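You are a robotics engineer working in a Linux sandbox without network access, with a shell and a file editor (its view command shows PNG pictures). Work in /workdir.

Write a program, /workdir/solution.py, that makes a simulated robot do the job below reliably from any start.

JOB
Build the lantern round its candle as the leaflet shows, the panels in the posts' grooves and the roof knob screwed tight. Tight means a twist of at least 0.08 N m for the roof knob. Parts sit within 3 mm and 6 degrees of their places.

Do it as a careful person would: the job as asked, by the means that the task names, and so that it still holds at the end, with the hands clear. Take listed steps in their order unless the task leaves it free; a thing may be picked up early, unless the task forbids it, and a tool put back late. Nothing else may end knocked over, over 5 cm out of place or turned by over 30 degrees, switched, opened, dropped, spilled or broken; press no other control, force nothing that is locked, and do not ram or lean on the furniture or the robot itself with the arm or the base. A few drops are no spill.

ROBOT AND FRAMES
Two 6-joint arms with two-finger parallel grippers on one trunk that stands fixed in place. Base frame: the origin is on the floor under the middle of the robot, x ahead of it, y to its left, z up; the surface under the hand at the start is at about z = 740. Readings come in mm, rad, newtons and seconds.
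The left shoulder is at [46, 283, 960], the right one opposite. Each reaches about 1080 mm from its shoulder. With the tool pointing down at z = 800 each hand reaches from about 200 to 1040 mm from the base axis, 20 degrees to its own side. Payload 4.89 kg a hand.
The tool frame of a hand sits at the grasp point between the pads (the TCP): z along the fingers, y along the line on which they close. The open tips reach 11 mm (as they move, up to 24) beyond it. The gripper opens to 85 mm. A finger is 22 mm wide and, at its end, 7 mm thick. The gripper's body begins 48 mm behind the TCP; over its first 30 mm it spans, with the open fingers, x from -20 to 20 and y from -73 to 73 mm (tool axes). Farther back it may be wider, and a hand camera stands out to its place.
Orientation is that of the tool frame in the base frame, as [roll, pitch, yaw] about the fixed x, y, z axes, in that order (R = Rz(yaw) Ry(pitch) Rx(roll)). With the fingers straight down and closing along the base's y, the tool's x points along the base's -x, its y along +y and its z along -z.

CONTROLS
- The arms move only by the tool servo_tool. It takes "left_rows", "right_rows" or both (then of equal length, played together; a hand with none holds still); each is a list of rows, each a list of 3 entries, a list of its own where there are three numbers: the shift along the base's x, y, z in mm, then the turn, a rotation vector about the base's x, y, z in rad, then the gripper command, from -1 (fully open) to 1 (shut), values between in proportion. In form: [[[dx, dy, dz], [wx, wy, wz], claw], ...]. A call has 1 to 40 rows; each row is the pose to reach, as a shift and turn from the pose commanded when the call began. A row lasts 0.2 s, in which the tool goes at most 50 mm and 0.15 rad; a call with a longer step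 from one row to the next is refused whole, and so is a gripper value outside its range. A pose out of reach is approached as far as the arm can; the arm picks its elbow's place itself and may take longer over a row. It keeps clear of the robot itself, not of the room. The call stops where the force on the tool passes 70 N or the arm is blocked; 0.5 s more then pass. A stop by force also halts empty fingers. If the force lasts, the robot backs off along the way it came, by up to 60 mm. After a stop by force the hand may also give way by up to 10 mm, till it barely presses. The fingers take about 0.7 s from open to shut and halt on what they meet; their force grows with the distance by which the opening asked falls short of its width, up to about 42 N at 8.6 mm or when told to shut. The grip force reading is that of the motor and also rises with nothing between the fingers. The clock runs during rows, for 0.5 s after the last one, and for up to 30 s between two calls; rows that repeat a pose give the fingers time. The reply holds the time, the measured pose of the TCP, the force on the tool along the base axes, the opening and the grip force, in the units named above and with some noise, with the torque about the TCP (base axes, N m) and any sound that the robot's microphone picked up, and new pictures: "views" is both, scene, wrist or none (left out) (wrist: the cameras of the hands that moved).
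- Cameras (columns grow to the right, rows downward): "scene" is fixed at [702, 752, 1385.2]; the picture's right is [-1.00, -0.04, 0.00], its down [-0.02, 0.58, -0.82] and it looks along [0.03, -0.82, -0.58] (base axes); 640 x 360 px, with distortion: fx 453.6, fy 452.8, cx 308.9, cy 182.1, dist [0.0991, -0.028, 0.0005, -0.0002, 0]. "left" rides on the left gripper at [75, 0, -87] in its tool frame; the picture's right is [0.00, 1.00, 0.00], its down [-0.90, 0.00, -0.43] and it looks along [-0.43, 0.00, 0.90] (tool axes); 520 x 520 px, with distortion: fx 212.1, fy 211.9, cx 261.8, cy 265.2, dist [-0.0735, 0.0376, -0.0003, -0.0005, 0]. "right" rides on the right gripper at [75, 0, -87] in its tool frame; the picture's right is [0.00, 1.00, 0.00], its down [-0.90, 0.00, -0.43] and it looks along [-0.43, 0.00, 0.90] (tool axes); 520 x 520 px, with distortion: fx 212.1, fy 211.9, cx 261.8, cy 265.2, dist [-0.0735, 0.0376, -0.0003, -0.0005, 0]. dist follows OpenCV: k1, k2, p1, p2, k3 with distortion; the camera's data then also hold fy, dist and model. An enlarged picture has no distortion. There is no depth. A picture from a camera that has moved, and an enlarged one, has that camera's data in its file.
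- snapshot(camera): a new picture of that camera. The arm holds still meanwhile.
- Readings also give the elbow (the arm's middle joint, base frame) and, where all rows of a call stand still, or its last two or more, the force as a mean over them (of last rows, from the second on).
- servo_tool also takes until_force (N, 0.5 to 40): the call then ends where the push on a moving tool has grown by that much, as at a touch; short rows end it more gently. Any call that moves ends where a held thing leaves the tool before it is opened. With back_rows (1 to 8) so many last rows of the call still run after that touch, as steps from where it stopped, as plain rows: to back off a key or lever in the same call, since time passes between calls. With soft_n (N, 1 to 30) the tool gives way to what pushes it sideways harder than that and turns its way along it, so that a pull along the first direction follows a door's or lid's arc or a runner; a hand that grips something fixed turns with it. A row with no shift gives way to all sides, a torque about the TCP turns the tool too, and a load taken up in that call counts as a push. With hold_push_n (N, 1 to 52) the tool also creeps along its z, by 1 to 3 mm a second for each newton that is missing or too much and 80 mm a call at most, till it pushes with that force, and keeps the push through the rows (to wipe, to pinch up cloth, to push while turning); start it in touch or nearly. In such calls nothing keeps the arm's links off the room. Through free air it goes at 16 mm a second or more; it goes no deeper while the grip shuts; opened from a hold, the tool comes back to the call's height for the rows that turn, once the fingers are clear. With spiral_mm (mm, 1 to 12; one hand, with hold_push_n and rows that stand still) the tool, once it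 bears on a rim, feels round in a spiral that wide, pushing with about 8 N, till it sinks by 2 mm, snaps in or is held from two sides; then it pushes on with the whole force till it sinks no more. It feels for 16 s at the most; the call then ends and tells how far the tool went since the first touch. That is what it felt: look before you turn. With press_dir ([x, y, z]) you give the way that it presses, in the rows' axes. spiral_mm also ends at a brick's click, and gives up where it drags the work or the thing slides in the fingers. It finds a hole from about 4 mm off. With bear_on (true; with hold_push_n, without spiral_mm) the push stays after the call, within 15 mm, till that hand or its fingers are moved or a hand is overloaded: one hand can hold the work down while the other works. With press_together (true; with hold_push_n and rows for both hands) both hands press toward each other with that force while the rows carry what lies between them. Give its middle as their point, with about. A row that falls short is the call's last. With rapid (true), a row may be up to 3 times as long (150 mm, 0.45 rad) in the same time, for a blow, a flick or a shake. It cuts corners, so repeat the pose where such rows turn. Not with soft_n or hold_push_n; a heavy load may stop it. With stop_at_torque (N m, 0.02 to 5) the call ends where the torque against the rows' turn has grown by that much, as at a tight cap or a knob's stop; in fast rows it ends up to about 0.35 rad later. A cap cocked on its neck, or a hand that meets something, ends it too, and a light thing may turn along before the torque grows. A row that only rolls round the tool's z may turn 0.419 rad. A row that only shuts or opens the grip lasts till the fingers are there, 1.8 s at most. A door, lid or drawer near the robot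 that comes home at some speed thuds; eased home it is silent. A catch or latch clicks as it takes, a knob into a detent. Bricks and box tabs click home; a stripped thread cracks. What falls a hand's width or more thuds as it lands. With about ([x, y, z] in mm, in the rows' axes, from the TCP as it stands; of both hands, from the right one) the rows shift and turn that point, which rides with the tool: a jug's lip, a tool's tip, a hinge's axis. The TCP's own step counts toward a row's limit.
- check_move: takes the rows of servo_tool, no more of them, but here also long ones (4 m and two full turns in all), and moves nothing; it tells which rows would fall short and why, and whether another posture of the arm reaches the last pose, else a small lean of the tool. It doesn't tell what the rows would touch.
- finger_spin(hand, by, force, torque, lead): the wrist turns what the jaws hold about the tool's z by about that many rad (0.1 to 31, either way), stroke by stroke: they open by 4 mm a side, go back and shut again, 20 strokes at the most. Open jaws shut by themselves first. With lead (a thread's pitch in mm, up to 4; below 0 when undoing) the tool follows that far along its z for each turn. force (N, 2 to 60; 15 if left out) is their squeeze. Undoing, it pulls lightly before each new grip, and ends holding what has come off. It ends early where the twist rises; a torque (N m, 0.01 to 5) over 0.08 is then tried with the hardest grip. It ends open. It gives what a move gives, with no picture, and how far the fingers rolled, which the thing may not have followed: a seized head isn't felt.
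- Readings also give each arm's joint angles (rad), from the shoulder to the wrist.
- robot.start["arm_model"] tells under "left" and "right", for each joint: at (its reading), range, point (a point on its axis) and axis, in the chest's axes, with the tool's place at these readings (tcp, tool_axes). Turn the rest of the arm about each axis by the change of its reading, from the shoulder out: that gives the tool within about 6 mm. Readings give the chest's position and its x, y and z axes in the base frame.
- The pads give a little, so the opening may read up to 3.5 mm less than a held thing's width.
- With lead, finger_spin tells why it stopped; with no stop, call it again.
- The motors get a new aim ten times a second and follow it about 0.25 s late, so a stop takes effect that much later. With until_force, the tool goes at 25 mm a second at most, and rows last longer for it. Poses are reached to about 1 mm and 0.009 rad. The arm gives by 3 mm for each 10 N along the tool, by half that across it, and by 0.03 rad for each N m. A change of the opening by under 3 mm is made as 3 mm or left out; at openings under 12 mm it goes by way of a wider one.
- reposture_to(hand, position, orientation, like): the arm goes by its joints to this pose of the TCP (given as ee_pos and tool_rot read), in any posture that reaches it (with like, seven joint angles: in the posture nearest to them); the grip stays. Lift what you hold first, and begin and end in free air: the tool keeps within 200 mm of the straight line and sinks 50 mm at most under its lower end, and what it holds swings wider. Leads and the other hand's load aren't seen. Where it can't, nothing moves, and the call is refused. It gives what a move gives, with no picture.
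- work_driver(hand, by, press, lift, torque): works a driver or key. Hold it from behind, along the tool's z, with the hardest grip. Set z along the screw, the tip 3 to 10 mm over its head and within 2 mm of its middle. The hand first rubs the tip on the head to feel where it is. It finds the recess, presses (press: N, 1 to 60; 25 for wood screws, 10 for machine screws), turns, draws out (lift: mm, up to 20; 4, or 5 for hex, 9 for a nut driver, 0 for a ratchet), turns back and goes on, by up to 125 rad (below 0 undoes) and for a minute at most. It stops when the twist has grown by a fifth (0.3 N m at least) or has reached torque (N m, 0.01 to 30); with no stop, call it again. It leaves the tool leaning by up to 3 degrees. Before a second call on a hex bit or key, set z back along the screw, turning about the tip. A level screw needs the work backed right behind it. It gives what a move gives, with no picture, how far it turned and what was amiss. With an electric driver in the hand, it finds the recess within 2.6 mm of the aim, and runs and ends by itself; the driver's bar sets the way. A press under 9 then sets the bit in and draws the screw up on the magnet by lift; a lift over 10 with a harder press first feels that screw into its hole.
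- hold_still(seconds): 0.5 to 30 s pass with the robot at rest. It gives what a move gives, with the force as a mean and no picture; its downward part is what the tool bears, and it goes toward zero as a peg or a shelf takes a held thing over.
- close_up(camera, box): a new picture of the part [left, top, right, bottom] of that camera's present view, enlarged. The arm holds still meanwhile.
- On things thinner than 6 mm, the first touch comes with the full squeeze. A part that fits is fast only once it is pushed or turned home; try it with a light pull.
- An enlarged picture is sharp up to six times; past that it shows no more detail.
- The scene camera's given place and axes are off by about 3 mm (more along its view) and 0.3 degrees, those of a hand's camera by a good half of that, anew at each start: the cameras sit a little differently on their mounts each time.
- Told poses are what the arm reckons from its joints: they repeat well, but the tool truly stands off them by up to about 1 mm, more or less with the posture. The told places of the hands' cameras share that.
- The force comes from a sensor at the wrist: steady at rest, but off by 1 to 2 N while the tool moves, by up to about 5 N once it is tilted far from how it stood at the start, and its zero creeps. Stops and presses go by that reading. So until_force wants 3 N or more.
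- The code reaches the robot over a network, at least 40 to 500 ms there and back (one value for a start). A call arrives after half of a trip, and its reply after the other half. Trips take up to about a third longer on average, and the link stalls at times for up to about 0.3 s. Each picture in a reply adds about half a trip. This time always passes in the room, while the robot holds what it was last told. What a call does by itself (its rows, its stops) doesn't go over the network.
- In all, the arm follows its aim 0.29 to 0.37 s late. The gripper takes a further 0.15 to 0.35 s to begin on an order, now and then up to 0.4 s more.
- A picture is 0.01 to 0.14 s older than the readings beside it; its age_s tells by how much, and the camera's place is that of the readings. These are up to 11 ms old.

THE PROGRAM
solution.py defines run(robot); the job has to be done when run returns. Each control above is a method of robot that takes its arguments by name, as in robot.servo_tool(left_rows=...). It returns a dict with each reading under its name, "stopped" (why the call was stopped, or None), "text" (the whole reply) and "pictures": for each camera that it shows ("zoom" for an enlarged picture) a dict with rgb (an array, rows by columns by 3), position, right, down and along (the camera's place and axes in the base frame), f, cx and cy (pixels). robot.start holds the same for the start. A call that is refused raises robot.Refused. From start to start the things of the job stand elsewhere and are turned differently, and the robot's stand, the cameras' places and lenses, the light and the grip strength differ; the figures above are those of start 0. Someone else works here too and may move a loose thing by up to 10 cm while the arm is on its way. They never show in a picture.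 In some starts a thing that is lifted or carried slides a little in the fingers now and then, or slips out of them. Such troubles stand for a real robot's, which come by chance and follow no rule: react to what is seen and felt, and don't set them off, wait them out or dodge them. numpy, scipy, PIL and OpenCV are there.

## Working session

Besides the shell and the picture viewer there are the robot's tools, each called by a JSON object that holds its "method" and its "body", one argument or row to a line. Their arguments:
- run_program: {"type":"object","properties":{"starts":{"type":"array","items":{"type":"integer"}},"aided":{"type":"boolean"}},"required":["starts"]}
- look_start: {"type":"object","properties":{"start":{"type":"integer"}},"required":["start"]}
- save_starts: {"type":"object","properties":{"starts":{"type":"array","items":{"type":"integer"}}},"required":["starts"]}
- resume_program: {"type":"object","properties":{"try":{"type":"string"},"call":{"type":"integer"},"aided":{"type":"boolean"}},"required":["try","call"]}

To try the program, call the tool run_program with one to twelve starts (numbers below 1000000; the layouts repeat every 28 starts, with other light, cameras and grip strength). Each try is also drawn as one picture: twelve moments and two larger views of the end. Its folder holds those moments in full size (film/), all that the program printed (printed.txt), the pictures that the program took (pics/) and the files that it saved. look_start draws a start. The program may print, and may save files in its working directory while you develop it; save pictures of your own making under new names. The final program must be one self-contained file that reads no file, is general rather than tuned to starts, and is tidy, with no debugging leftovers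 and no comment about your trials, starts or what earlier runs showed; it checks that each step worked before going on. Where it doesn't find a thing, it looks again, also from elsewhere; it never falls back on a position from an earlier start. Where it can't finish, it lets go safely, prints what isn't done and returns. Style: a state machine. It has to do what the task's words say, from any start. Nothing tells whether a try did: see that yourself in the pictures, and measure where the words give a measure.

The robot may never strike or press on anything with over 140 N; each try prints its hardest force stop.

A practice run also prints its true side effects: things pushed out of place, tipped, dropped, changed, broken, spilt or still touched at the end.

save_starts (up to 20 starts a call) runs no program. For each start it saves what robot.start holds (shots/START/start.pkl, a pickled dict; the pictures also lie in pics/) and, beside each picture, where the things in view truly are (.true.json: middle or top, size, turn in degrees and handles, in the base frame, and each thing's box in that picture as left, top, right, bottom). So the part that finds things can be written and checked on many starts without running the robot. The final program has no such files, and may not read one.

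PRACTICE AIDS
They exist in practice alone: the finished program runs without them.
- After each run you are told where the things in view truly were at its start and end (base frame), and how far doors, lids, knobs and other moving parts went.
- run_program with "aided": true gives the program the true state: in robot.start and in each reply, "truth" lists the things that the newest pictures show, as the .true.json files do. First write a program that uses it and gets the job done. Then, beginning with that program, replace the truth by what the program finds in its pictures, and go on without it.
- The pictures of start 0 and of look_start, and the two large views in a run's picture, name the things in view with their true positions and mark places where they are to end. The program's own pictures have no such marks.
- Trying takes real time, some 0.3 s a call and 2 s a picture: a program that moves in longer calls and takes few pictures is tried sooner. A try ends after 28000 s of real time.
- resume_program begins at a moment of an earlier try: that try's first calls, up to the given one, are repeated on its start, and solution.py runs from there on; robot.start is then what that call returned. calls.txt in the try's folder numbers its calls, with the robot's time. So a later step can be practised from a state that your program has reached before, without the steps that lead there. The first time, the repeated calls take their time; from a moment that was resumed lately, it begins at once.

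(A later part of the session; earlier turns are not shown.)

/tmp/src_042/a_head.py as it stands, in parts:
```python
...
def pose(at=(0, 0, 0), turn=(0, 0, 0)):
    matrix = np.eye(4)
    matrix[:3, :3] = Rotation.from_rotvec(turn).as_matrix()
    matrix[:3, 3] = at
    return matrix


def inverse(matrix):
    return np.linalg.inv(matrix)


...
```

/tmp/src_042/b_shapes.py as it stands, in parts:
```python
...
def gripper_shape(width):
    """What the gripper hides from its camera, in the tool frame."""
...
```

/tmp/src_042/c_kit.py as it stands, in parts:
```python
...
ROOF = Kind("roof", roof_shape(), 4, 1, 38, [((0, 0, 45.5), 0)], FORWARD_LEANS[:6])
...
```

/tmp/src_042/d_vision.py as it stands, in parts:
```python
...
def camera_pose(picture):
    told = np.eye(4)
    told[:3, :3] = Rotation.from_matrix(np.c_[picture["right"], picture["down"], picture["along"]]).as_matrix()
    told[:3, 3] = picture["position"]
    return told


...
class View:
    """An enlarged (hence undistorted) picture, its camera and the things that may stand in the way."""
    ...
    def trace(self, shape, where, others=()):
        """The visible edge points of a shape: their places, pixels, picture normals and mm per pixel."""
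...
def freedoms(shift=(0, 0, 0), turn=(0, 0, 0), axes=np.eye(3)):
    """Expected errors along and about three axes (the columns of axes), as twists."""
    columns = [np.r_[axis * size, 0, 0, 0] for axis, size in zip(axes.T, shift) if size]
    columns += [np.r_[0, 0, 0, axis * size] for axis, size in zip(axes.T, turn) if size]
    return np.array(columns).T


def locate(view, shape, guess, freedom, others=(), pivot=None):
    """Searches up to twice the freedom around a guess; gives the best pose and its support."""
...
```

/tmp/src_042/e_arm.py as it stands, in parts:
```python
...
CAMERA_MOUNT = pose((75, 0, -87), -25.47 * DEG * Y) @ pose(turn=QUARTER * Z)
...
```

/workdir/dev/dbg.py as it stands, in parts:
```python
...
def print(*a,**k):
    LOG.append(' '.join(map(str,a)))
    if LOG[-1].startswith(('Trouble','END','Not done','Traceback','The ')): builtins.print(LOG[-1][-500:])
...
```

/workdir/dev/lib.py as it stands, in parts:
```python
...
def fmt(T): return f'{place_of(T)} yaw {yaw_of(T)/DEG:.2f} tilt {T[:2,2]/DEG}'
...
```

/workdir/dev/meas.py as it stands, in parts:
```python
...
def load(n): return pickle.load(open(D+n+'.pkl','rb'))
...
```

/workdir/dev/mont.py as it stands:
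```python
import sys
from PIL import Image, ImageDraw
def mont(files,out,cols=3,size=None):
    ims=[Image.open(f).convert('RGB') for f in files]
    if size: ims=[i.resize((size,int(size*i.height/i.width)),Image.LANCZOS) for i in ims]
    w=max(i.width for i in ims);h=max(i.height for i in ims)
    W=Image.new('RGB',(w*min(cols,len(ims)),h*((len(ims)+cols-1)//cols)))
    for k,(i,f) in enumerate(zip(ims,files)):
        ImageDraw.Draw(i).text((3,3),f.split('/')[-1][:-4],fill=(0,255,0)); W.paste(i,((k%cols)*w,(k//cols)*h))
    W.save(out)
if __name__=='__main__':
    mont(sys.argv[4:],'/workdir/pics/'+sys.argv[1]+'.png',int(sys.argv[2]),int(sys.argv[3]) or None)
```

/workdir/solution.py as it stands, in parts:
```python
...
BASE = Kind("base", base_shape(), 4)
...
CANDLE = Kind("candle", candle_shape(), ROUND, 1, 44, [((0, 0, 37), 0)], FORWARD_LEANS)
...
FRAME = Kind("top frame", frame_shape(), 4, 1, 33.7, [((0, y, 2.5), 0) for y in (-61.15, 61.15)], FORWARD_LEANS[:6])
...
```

View /workdir/pics/m1.png

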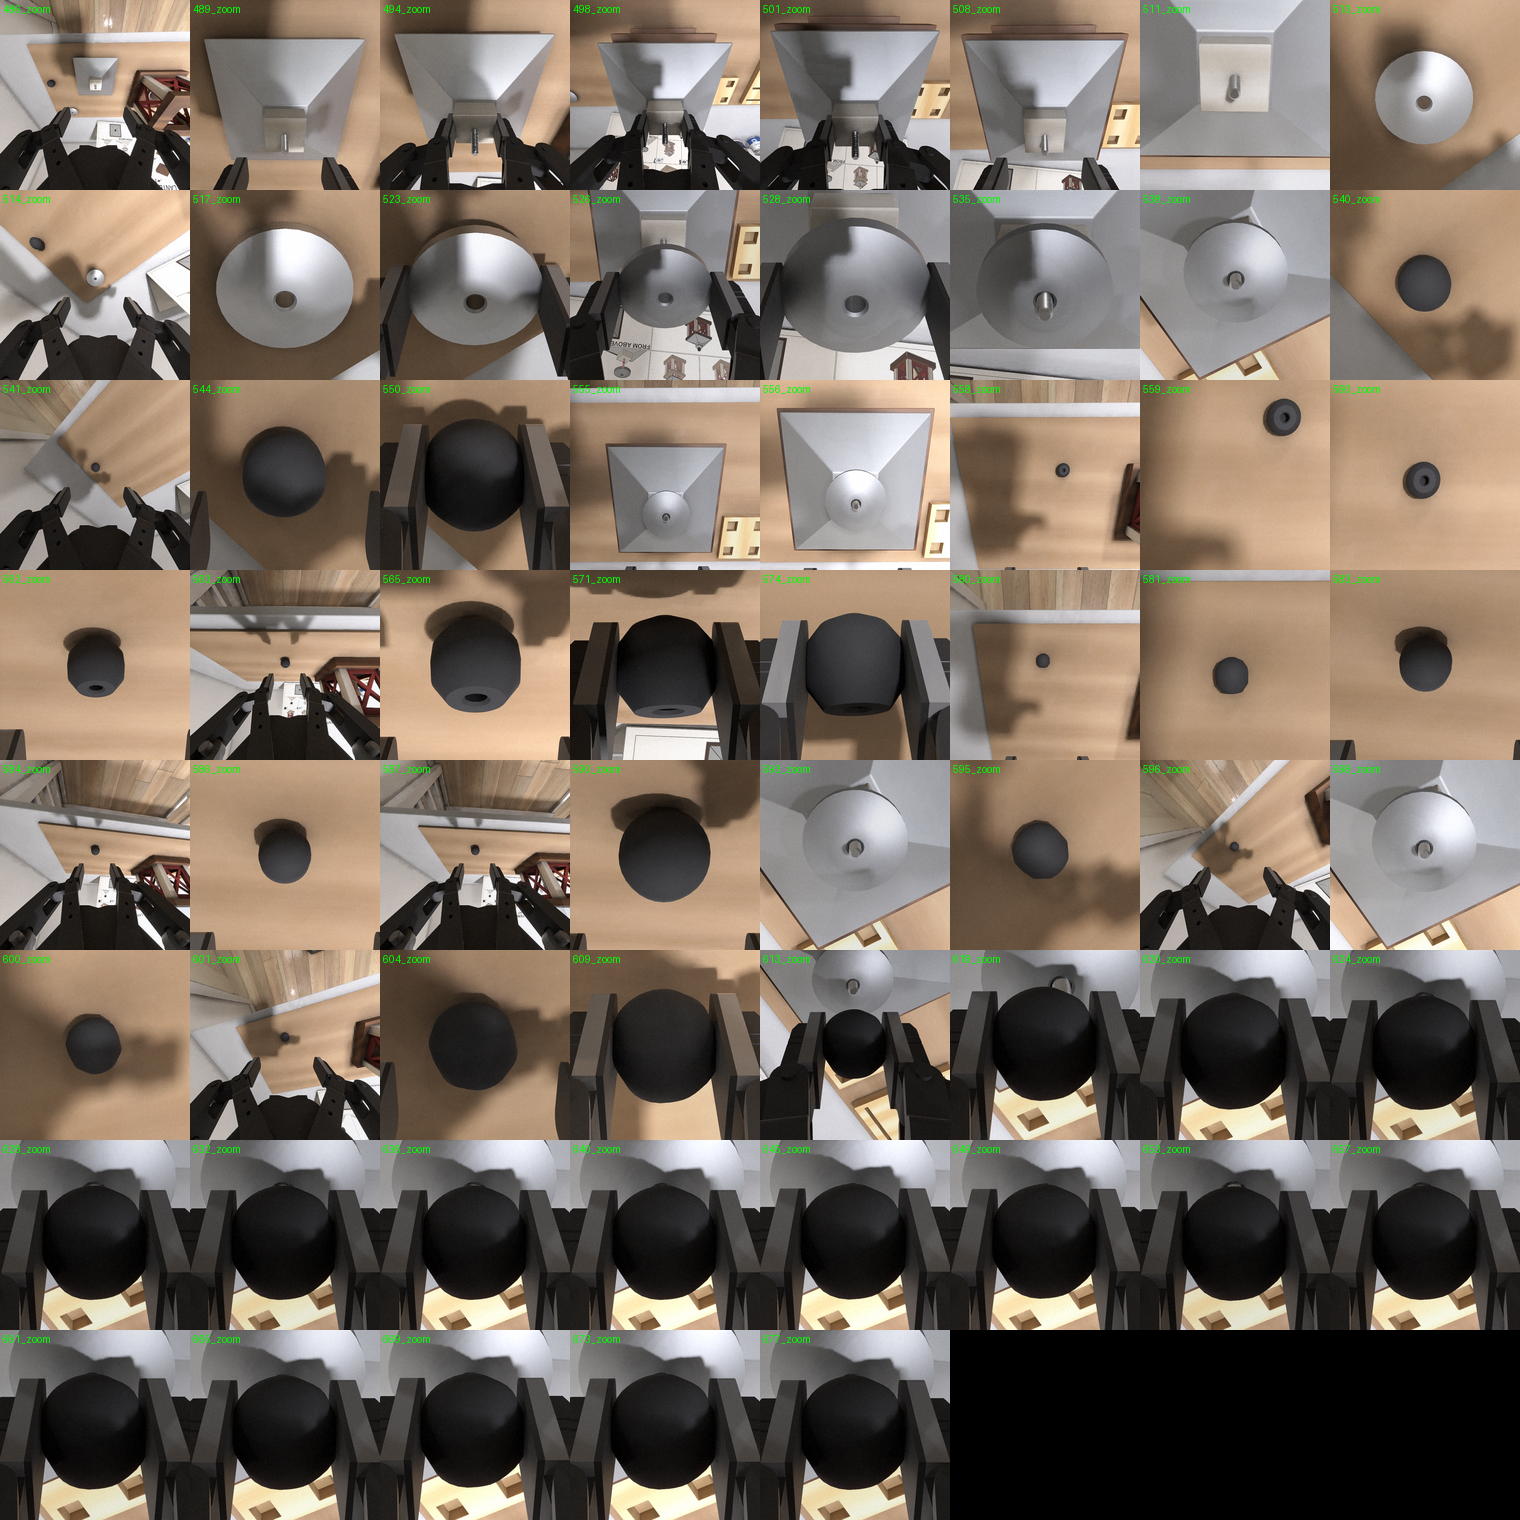

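View /workdir/pics/m2.png

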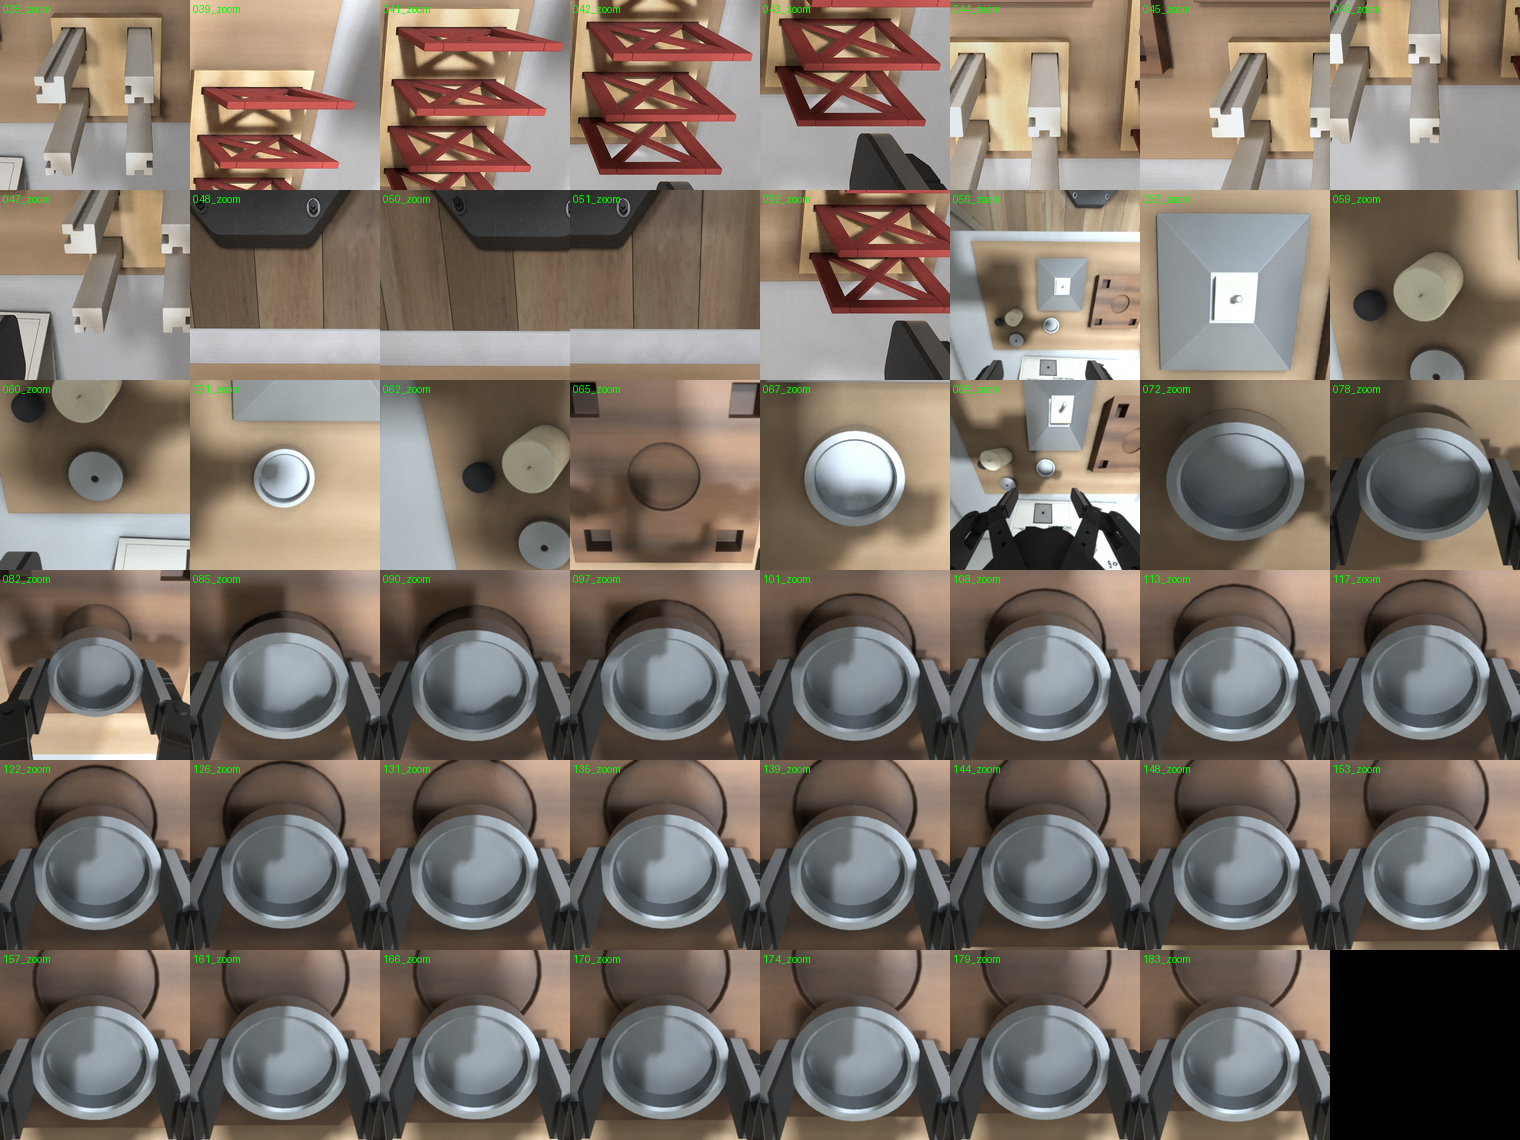

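```bash
cd /workdir; P=runs/042_start160/pics; python3 dev/mont.py m1 4 330 $(ls $P/*_zoom.png | awk -F/ '{n=$NF+0; print n, $0}' | sort -n | cut -d' ' -f2 | awk '{a[NR]=$0} END{for(i=NR-31;i<=NR-26;i++)print a[i]; print a[NR-1]; print a[NR]}'); cat > dev/x24.py <<'E'
from lib import *
P='/workdir/runs/042_start164/pics/'
fs=sorted(glob.glob(P+'*_zoom.png'),key=lambda f:int(os.path.basename(f).split('_')[0]))
for f in fs:
    n=int(os.path.basename(f).split('_')[0])
    if n<505: continue
    d=json.load(open(f[:-4]+'.json')); d['rgb']=cv2.imread(f)[...,::-1]
    cam=camera_pose(d); tool=cam@inverse(CAMERA_MOUNT); v=View(d,tool,CAMERA_MOUNT,[(gripper_shape(44),tool)])
    g=pose((775,-165,905))
    if len(v.trace(ROOF.shape,g)[0])>200:
        w,s=locate(v,ROOF.shape,g,freedoms((2,2,2),(0,0,0.04))); print(n,round(s,2),fmt(w))
E
cd dev; python3 x24.py; tail -n 16 ../runs/042_start164/calls.txt
```

```text
508 0.82 [ 773.74 -163.13  903.82] yaw -0.28 tilt [0. 0.]
511 0.86 [ 773.96 -163.31  904.24] yaw -0.35 tilt [0. 0.]
526 0.73 [ 773.43 -163.28  904.52] yaw -0.30 tilt [0. 0.]
528 0.5 [ 774.18 -163.67  903.64] yaw -1.00 tilt [0. 0.]
535 0.58 [ 773.54 -162.94  904.65] yaw -0.82 tilt [0. 0.]
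538 0.64 [ 771.5  -166.42  905.56] yaw -0.17 tilt [0. 0.]
555 0.79 [ 773.89 -163.19  903.93] yaw -0.37 tilt [0. 0.]
556 0.71 [ 773.89 -163.24  903.94] yaw -0.34 tilt [0. 0.]
593 0.64 [ 771.65 -166.26  905.67] yaw -0.18 tilt [0. 0.]
598 0.66 [ 771.7  -166.37  905.57] yaw -0.16 tilt [0. 0.]
613 0.55 [ 771.26 -167.04  906.1 ] yaw -0.65 tilt [0. 0.]
712 0.78 [ 774.29 -163.48  903.8 ] yaw -0.38 tilt [0. 0.]
713 0.73 [ 774.23 -163.39  903.91] yaw -0.36 tilt [0. 0.]
715 0.58 [ 771.33 -166.86  905.89] yaw -0.64 tilt [0. 0.]
819 0.78 [ 774.19 -163.39  903.87] yaw -0.37 tilt [0. 0.]
820 0.71 [ 774.16 -163.34  903.94] yaw -0.34 tilt [0. 0.]
838 0.62 [ 771.7  -166.15  905.45] yaw -0.17 tilt [0. 0.]
843 0.64 [ 771.68 -166.34  905.57] yaw -0.16 tilt [0. 0.]
858 0.59 [ 771.46 -166.78  905.55] yaw -0.48 tilt [0. 0.]
958 0.79 [ 773.95 -163.63  903.73] yaw -0.35 tilt [0. 0.]
959 0.71 [ 773.95 -163.54  903.75] yaw -0.33 tilt [0. 0.]
961 0.56 [ 771.37 -166.83  905.98] yaw -0.57 tilt [0. 0.]
1069 0.77 [ 773.98 -163.43  903.78] yaw -0.38 tilt [0. 0.]
1070 0.72 [ 773.88 -163.37  903.83] yaw -0.35 tilt [0. 0.]
1080 0.62 [ 771.55 -166.36  905.61] yaw -0.15 tilt [0. 0.]
1108 0.63 [ 771.66 -166.26  905.71] yaw -0.16 tilt [0. 0.]
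1122 0.58 [ 771.41 -166.62  905.92] yaw -0.43 tilt [0. 0.]
1140 0.59 [ 774.04 -161.28  906.04] yaw 3.49 tilt [0. 0.]
1142 0.7 [ 776.52 -163.    903.46] yaw 3.80 tilt [0. 0.]
1144 0.69 [ 773.18 -162.55  902.74] yaw 4.17 tilt [0. 0.]
1059 2463.5 s close_up
1060 2467.8 s servo_tool
1061 2469.5 s servo_tool
1062 2536.1 s finger_spin
1063 2537.6 s servo_tool
1064 2601.9 s finger_spin
1065 2603.4 s servo_tool
1066 2639.9 s finger_spin
1067 2641.7 s servo_tool
1068 2644.0 s servo_tool
1069 2644.5 s close_up
1070 2647.3 s servo_tool
1071 2647.9 s close_up
1072 2656.9 s servo_tool
1073 2657.3 s close_up
1074 2665.8 s servo_tool
```

View /workdir/pics/m1.png

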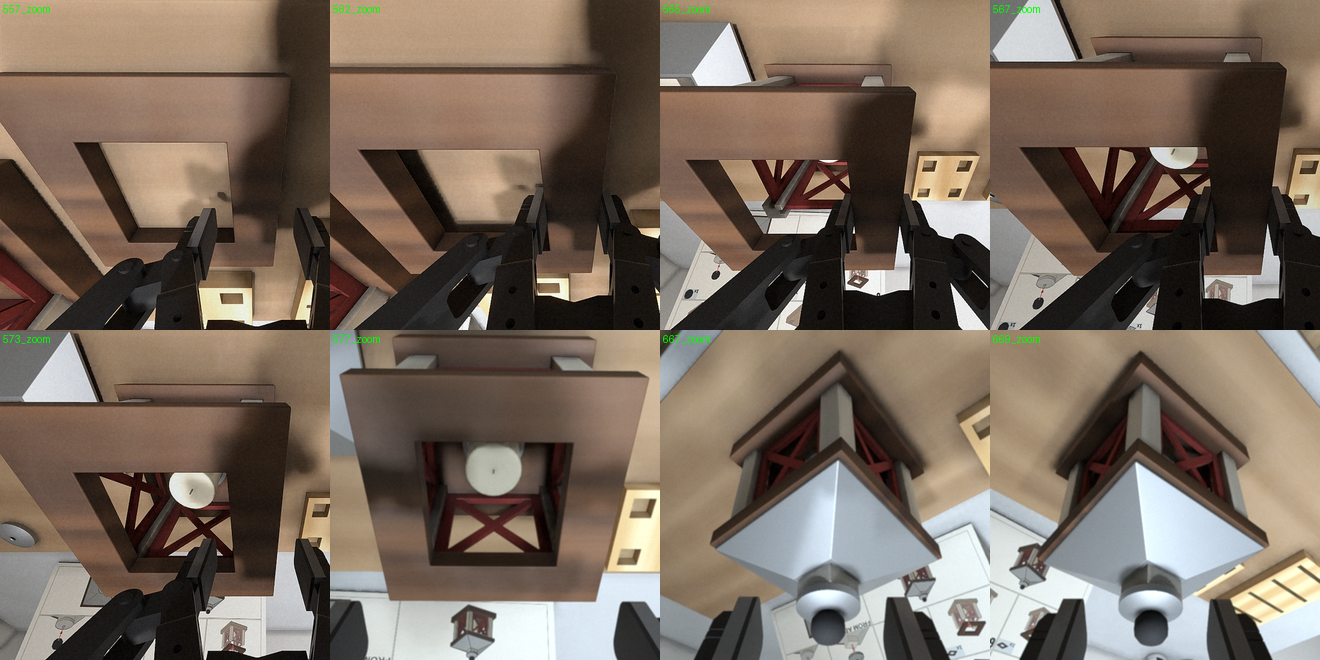

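```bash
cd /workdir; cat > dev/x25.py <<'E'
from lib import *
f='/workdir/runs/042_start160/pics/577_zoom.png'
d=json.load(open(f[:-4]+'.json')); d['rgb']=cv2.imread(f)[...,::-1]
cam=camera_pose(d); tool=cam@inverse(CAMERA_MOUNT); v=View(d,tool,CAMERA_MOUNT,[(gripper_shape(85),tool)])
fr,s=locate(v,FRAME.shape,pose((775,-65,895)),freedoms((3,3,2),(0,0,0.03))); print('frame',round(s,2),fmt(fr))
b,s=locate(v,BASE.shape,pose((775,-65,749)),freedoms((3,3,0),(0,0,0.03)),[(FRAME.shape,fr)]); print('base',round(s,2),fmt(b))
w,s=locate(v,CANDLE.shape,pose((775,-65,778.5)),freedoms((4,4,0)),[(FRAME.shape,fr)]); print('candle',round(s,2),fmt(w))
E
(cd dev; python3 x25.py); cmp solution.py runs/042_start168/solution.py && cmp solution.py /tmp/good_042.py && echo same; grep -n -i "debug\|start [0-9]\|trial\|TODO\|pickle\|open(" solution.py; grep -h "hardest\|force" runs/042_*/printed.txt | head -3
```

```text
frame 0.93 [775.48 -66.78 893.2 ] yaw -0.11 tilt [0. 0.]
base 0.67 [775.23 -67.11 749.  ] yaw -0.18 tilt [0. 0.]
candle 0.87 [775.53 -67.07 778.5 ] yaw 0.00 tilt [0. 0.]
same
```

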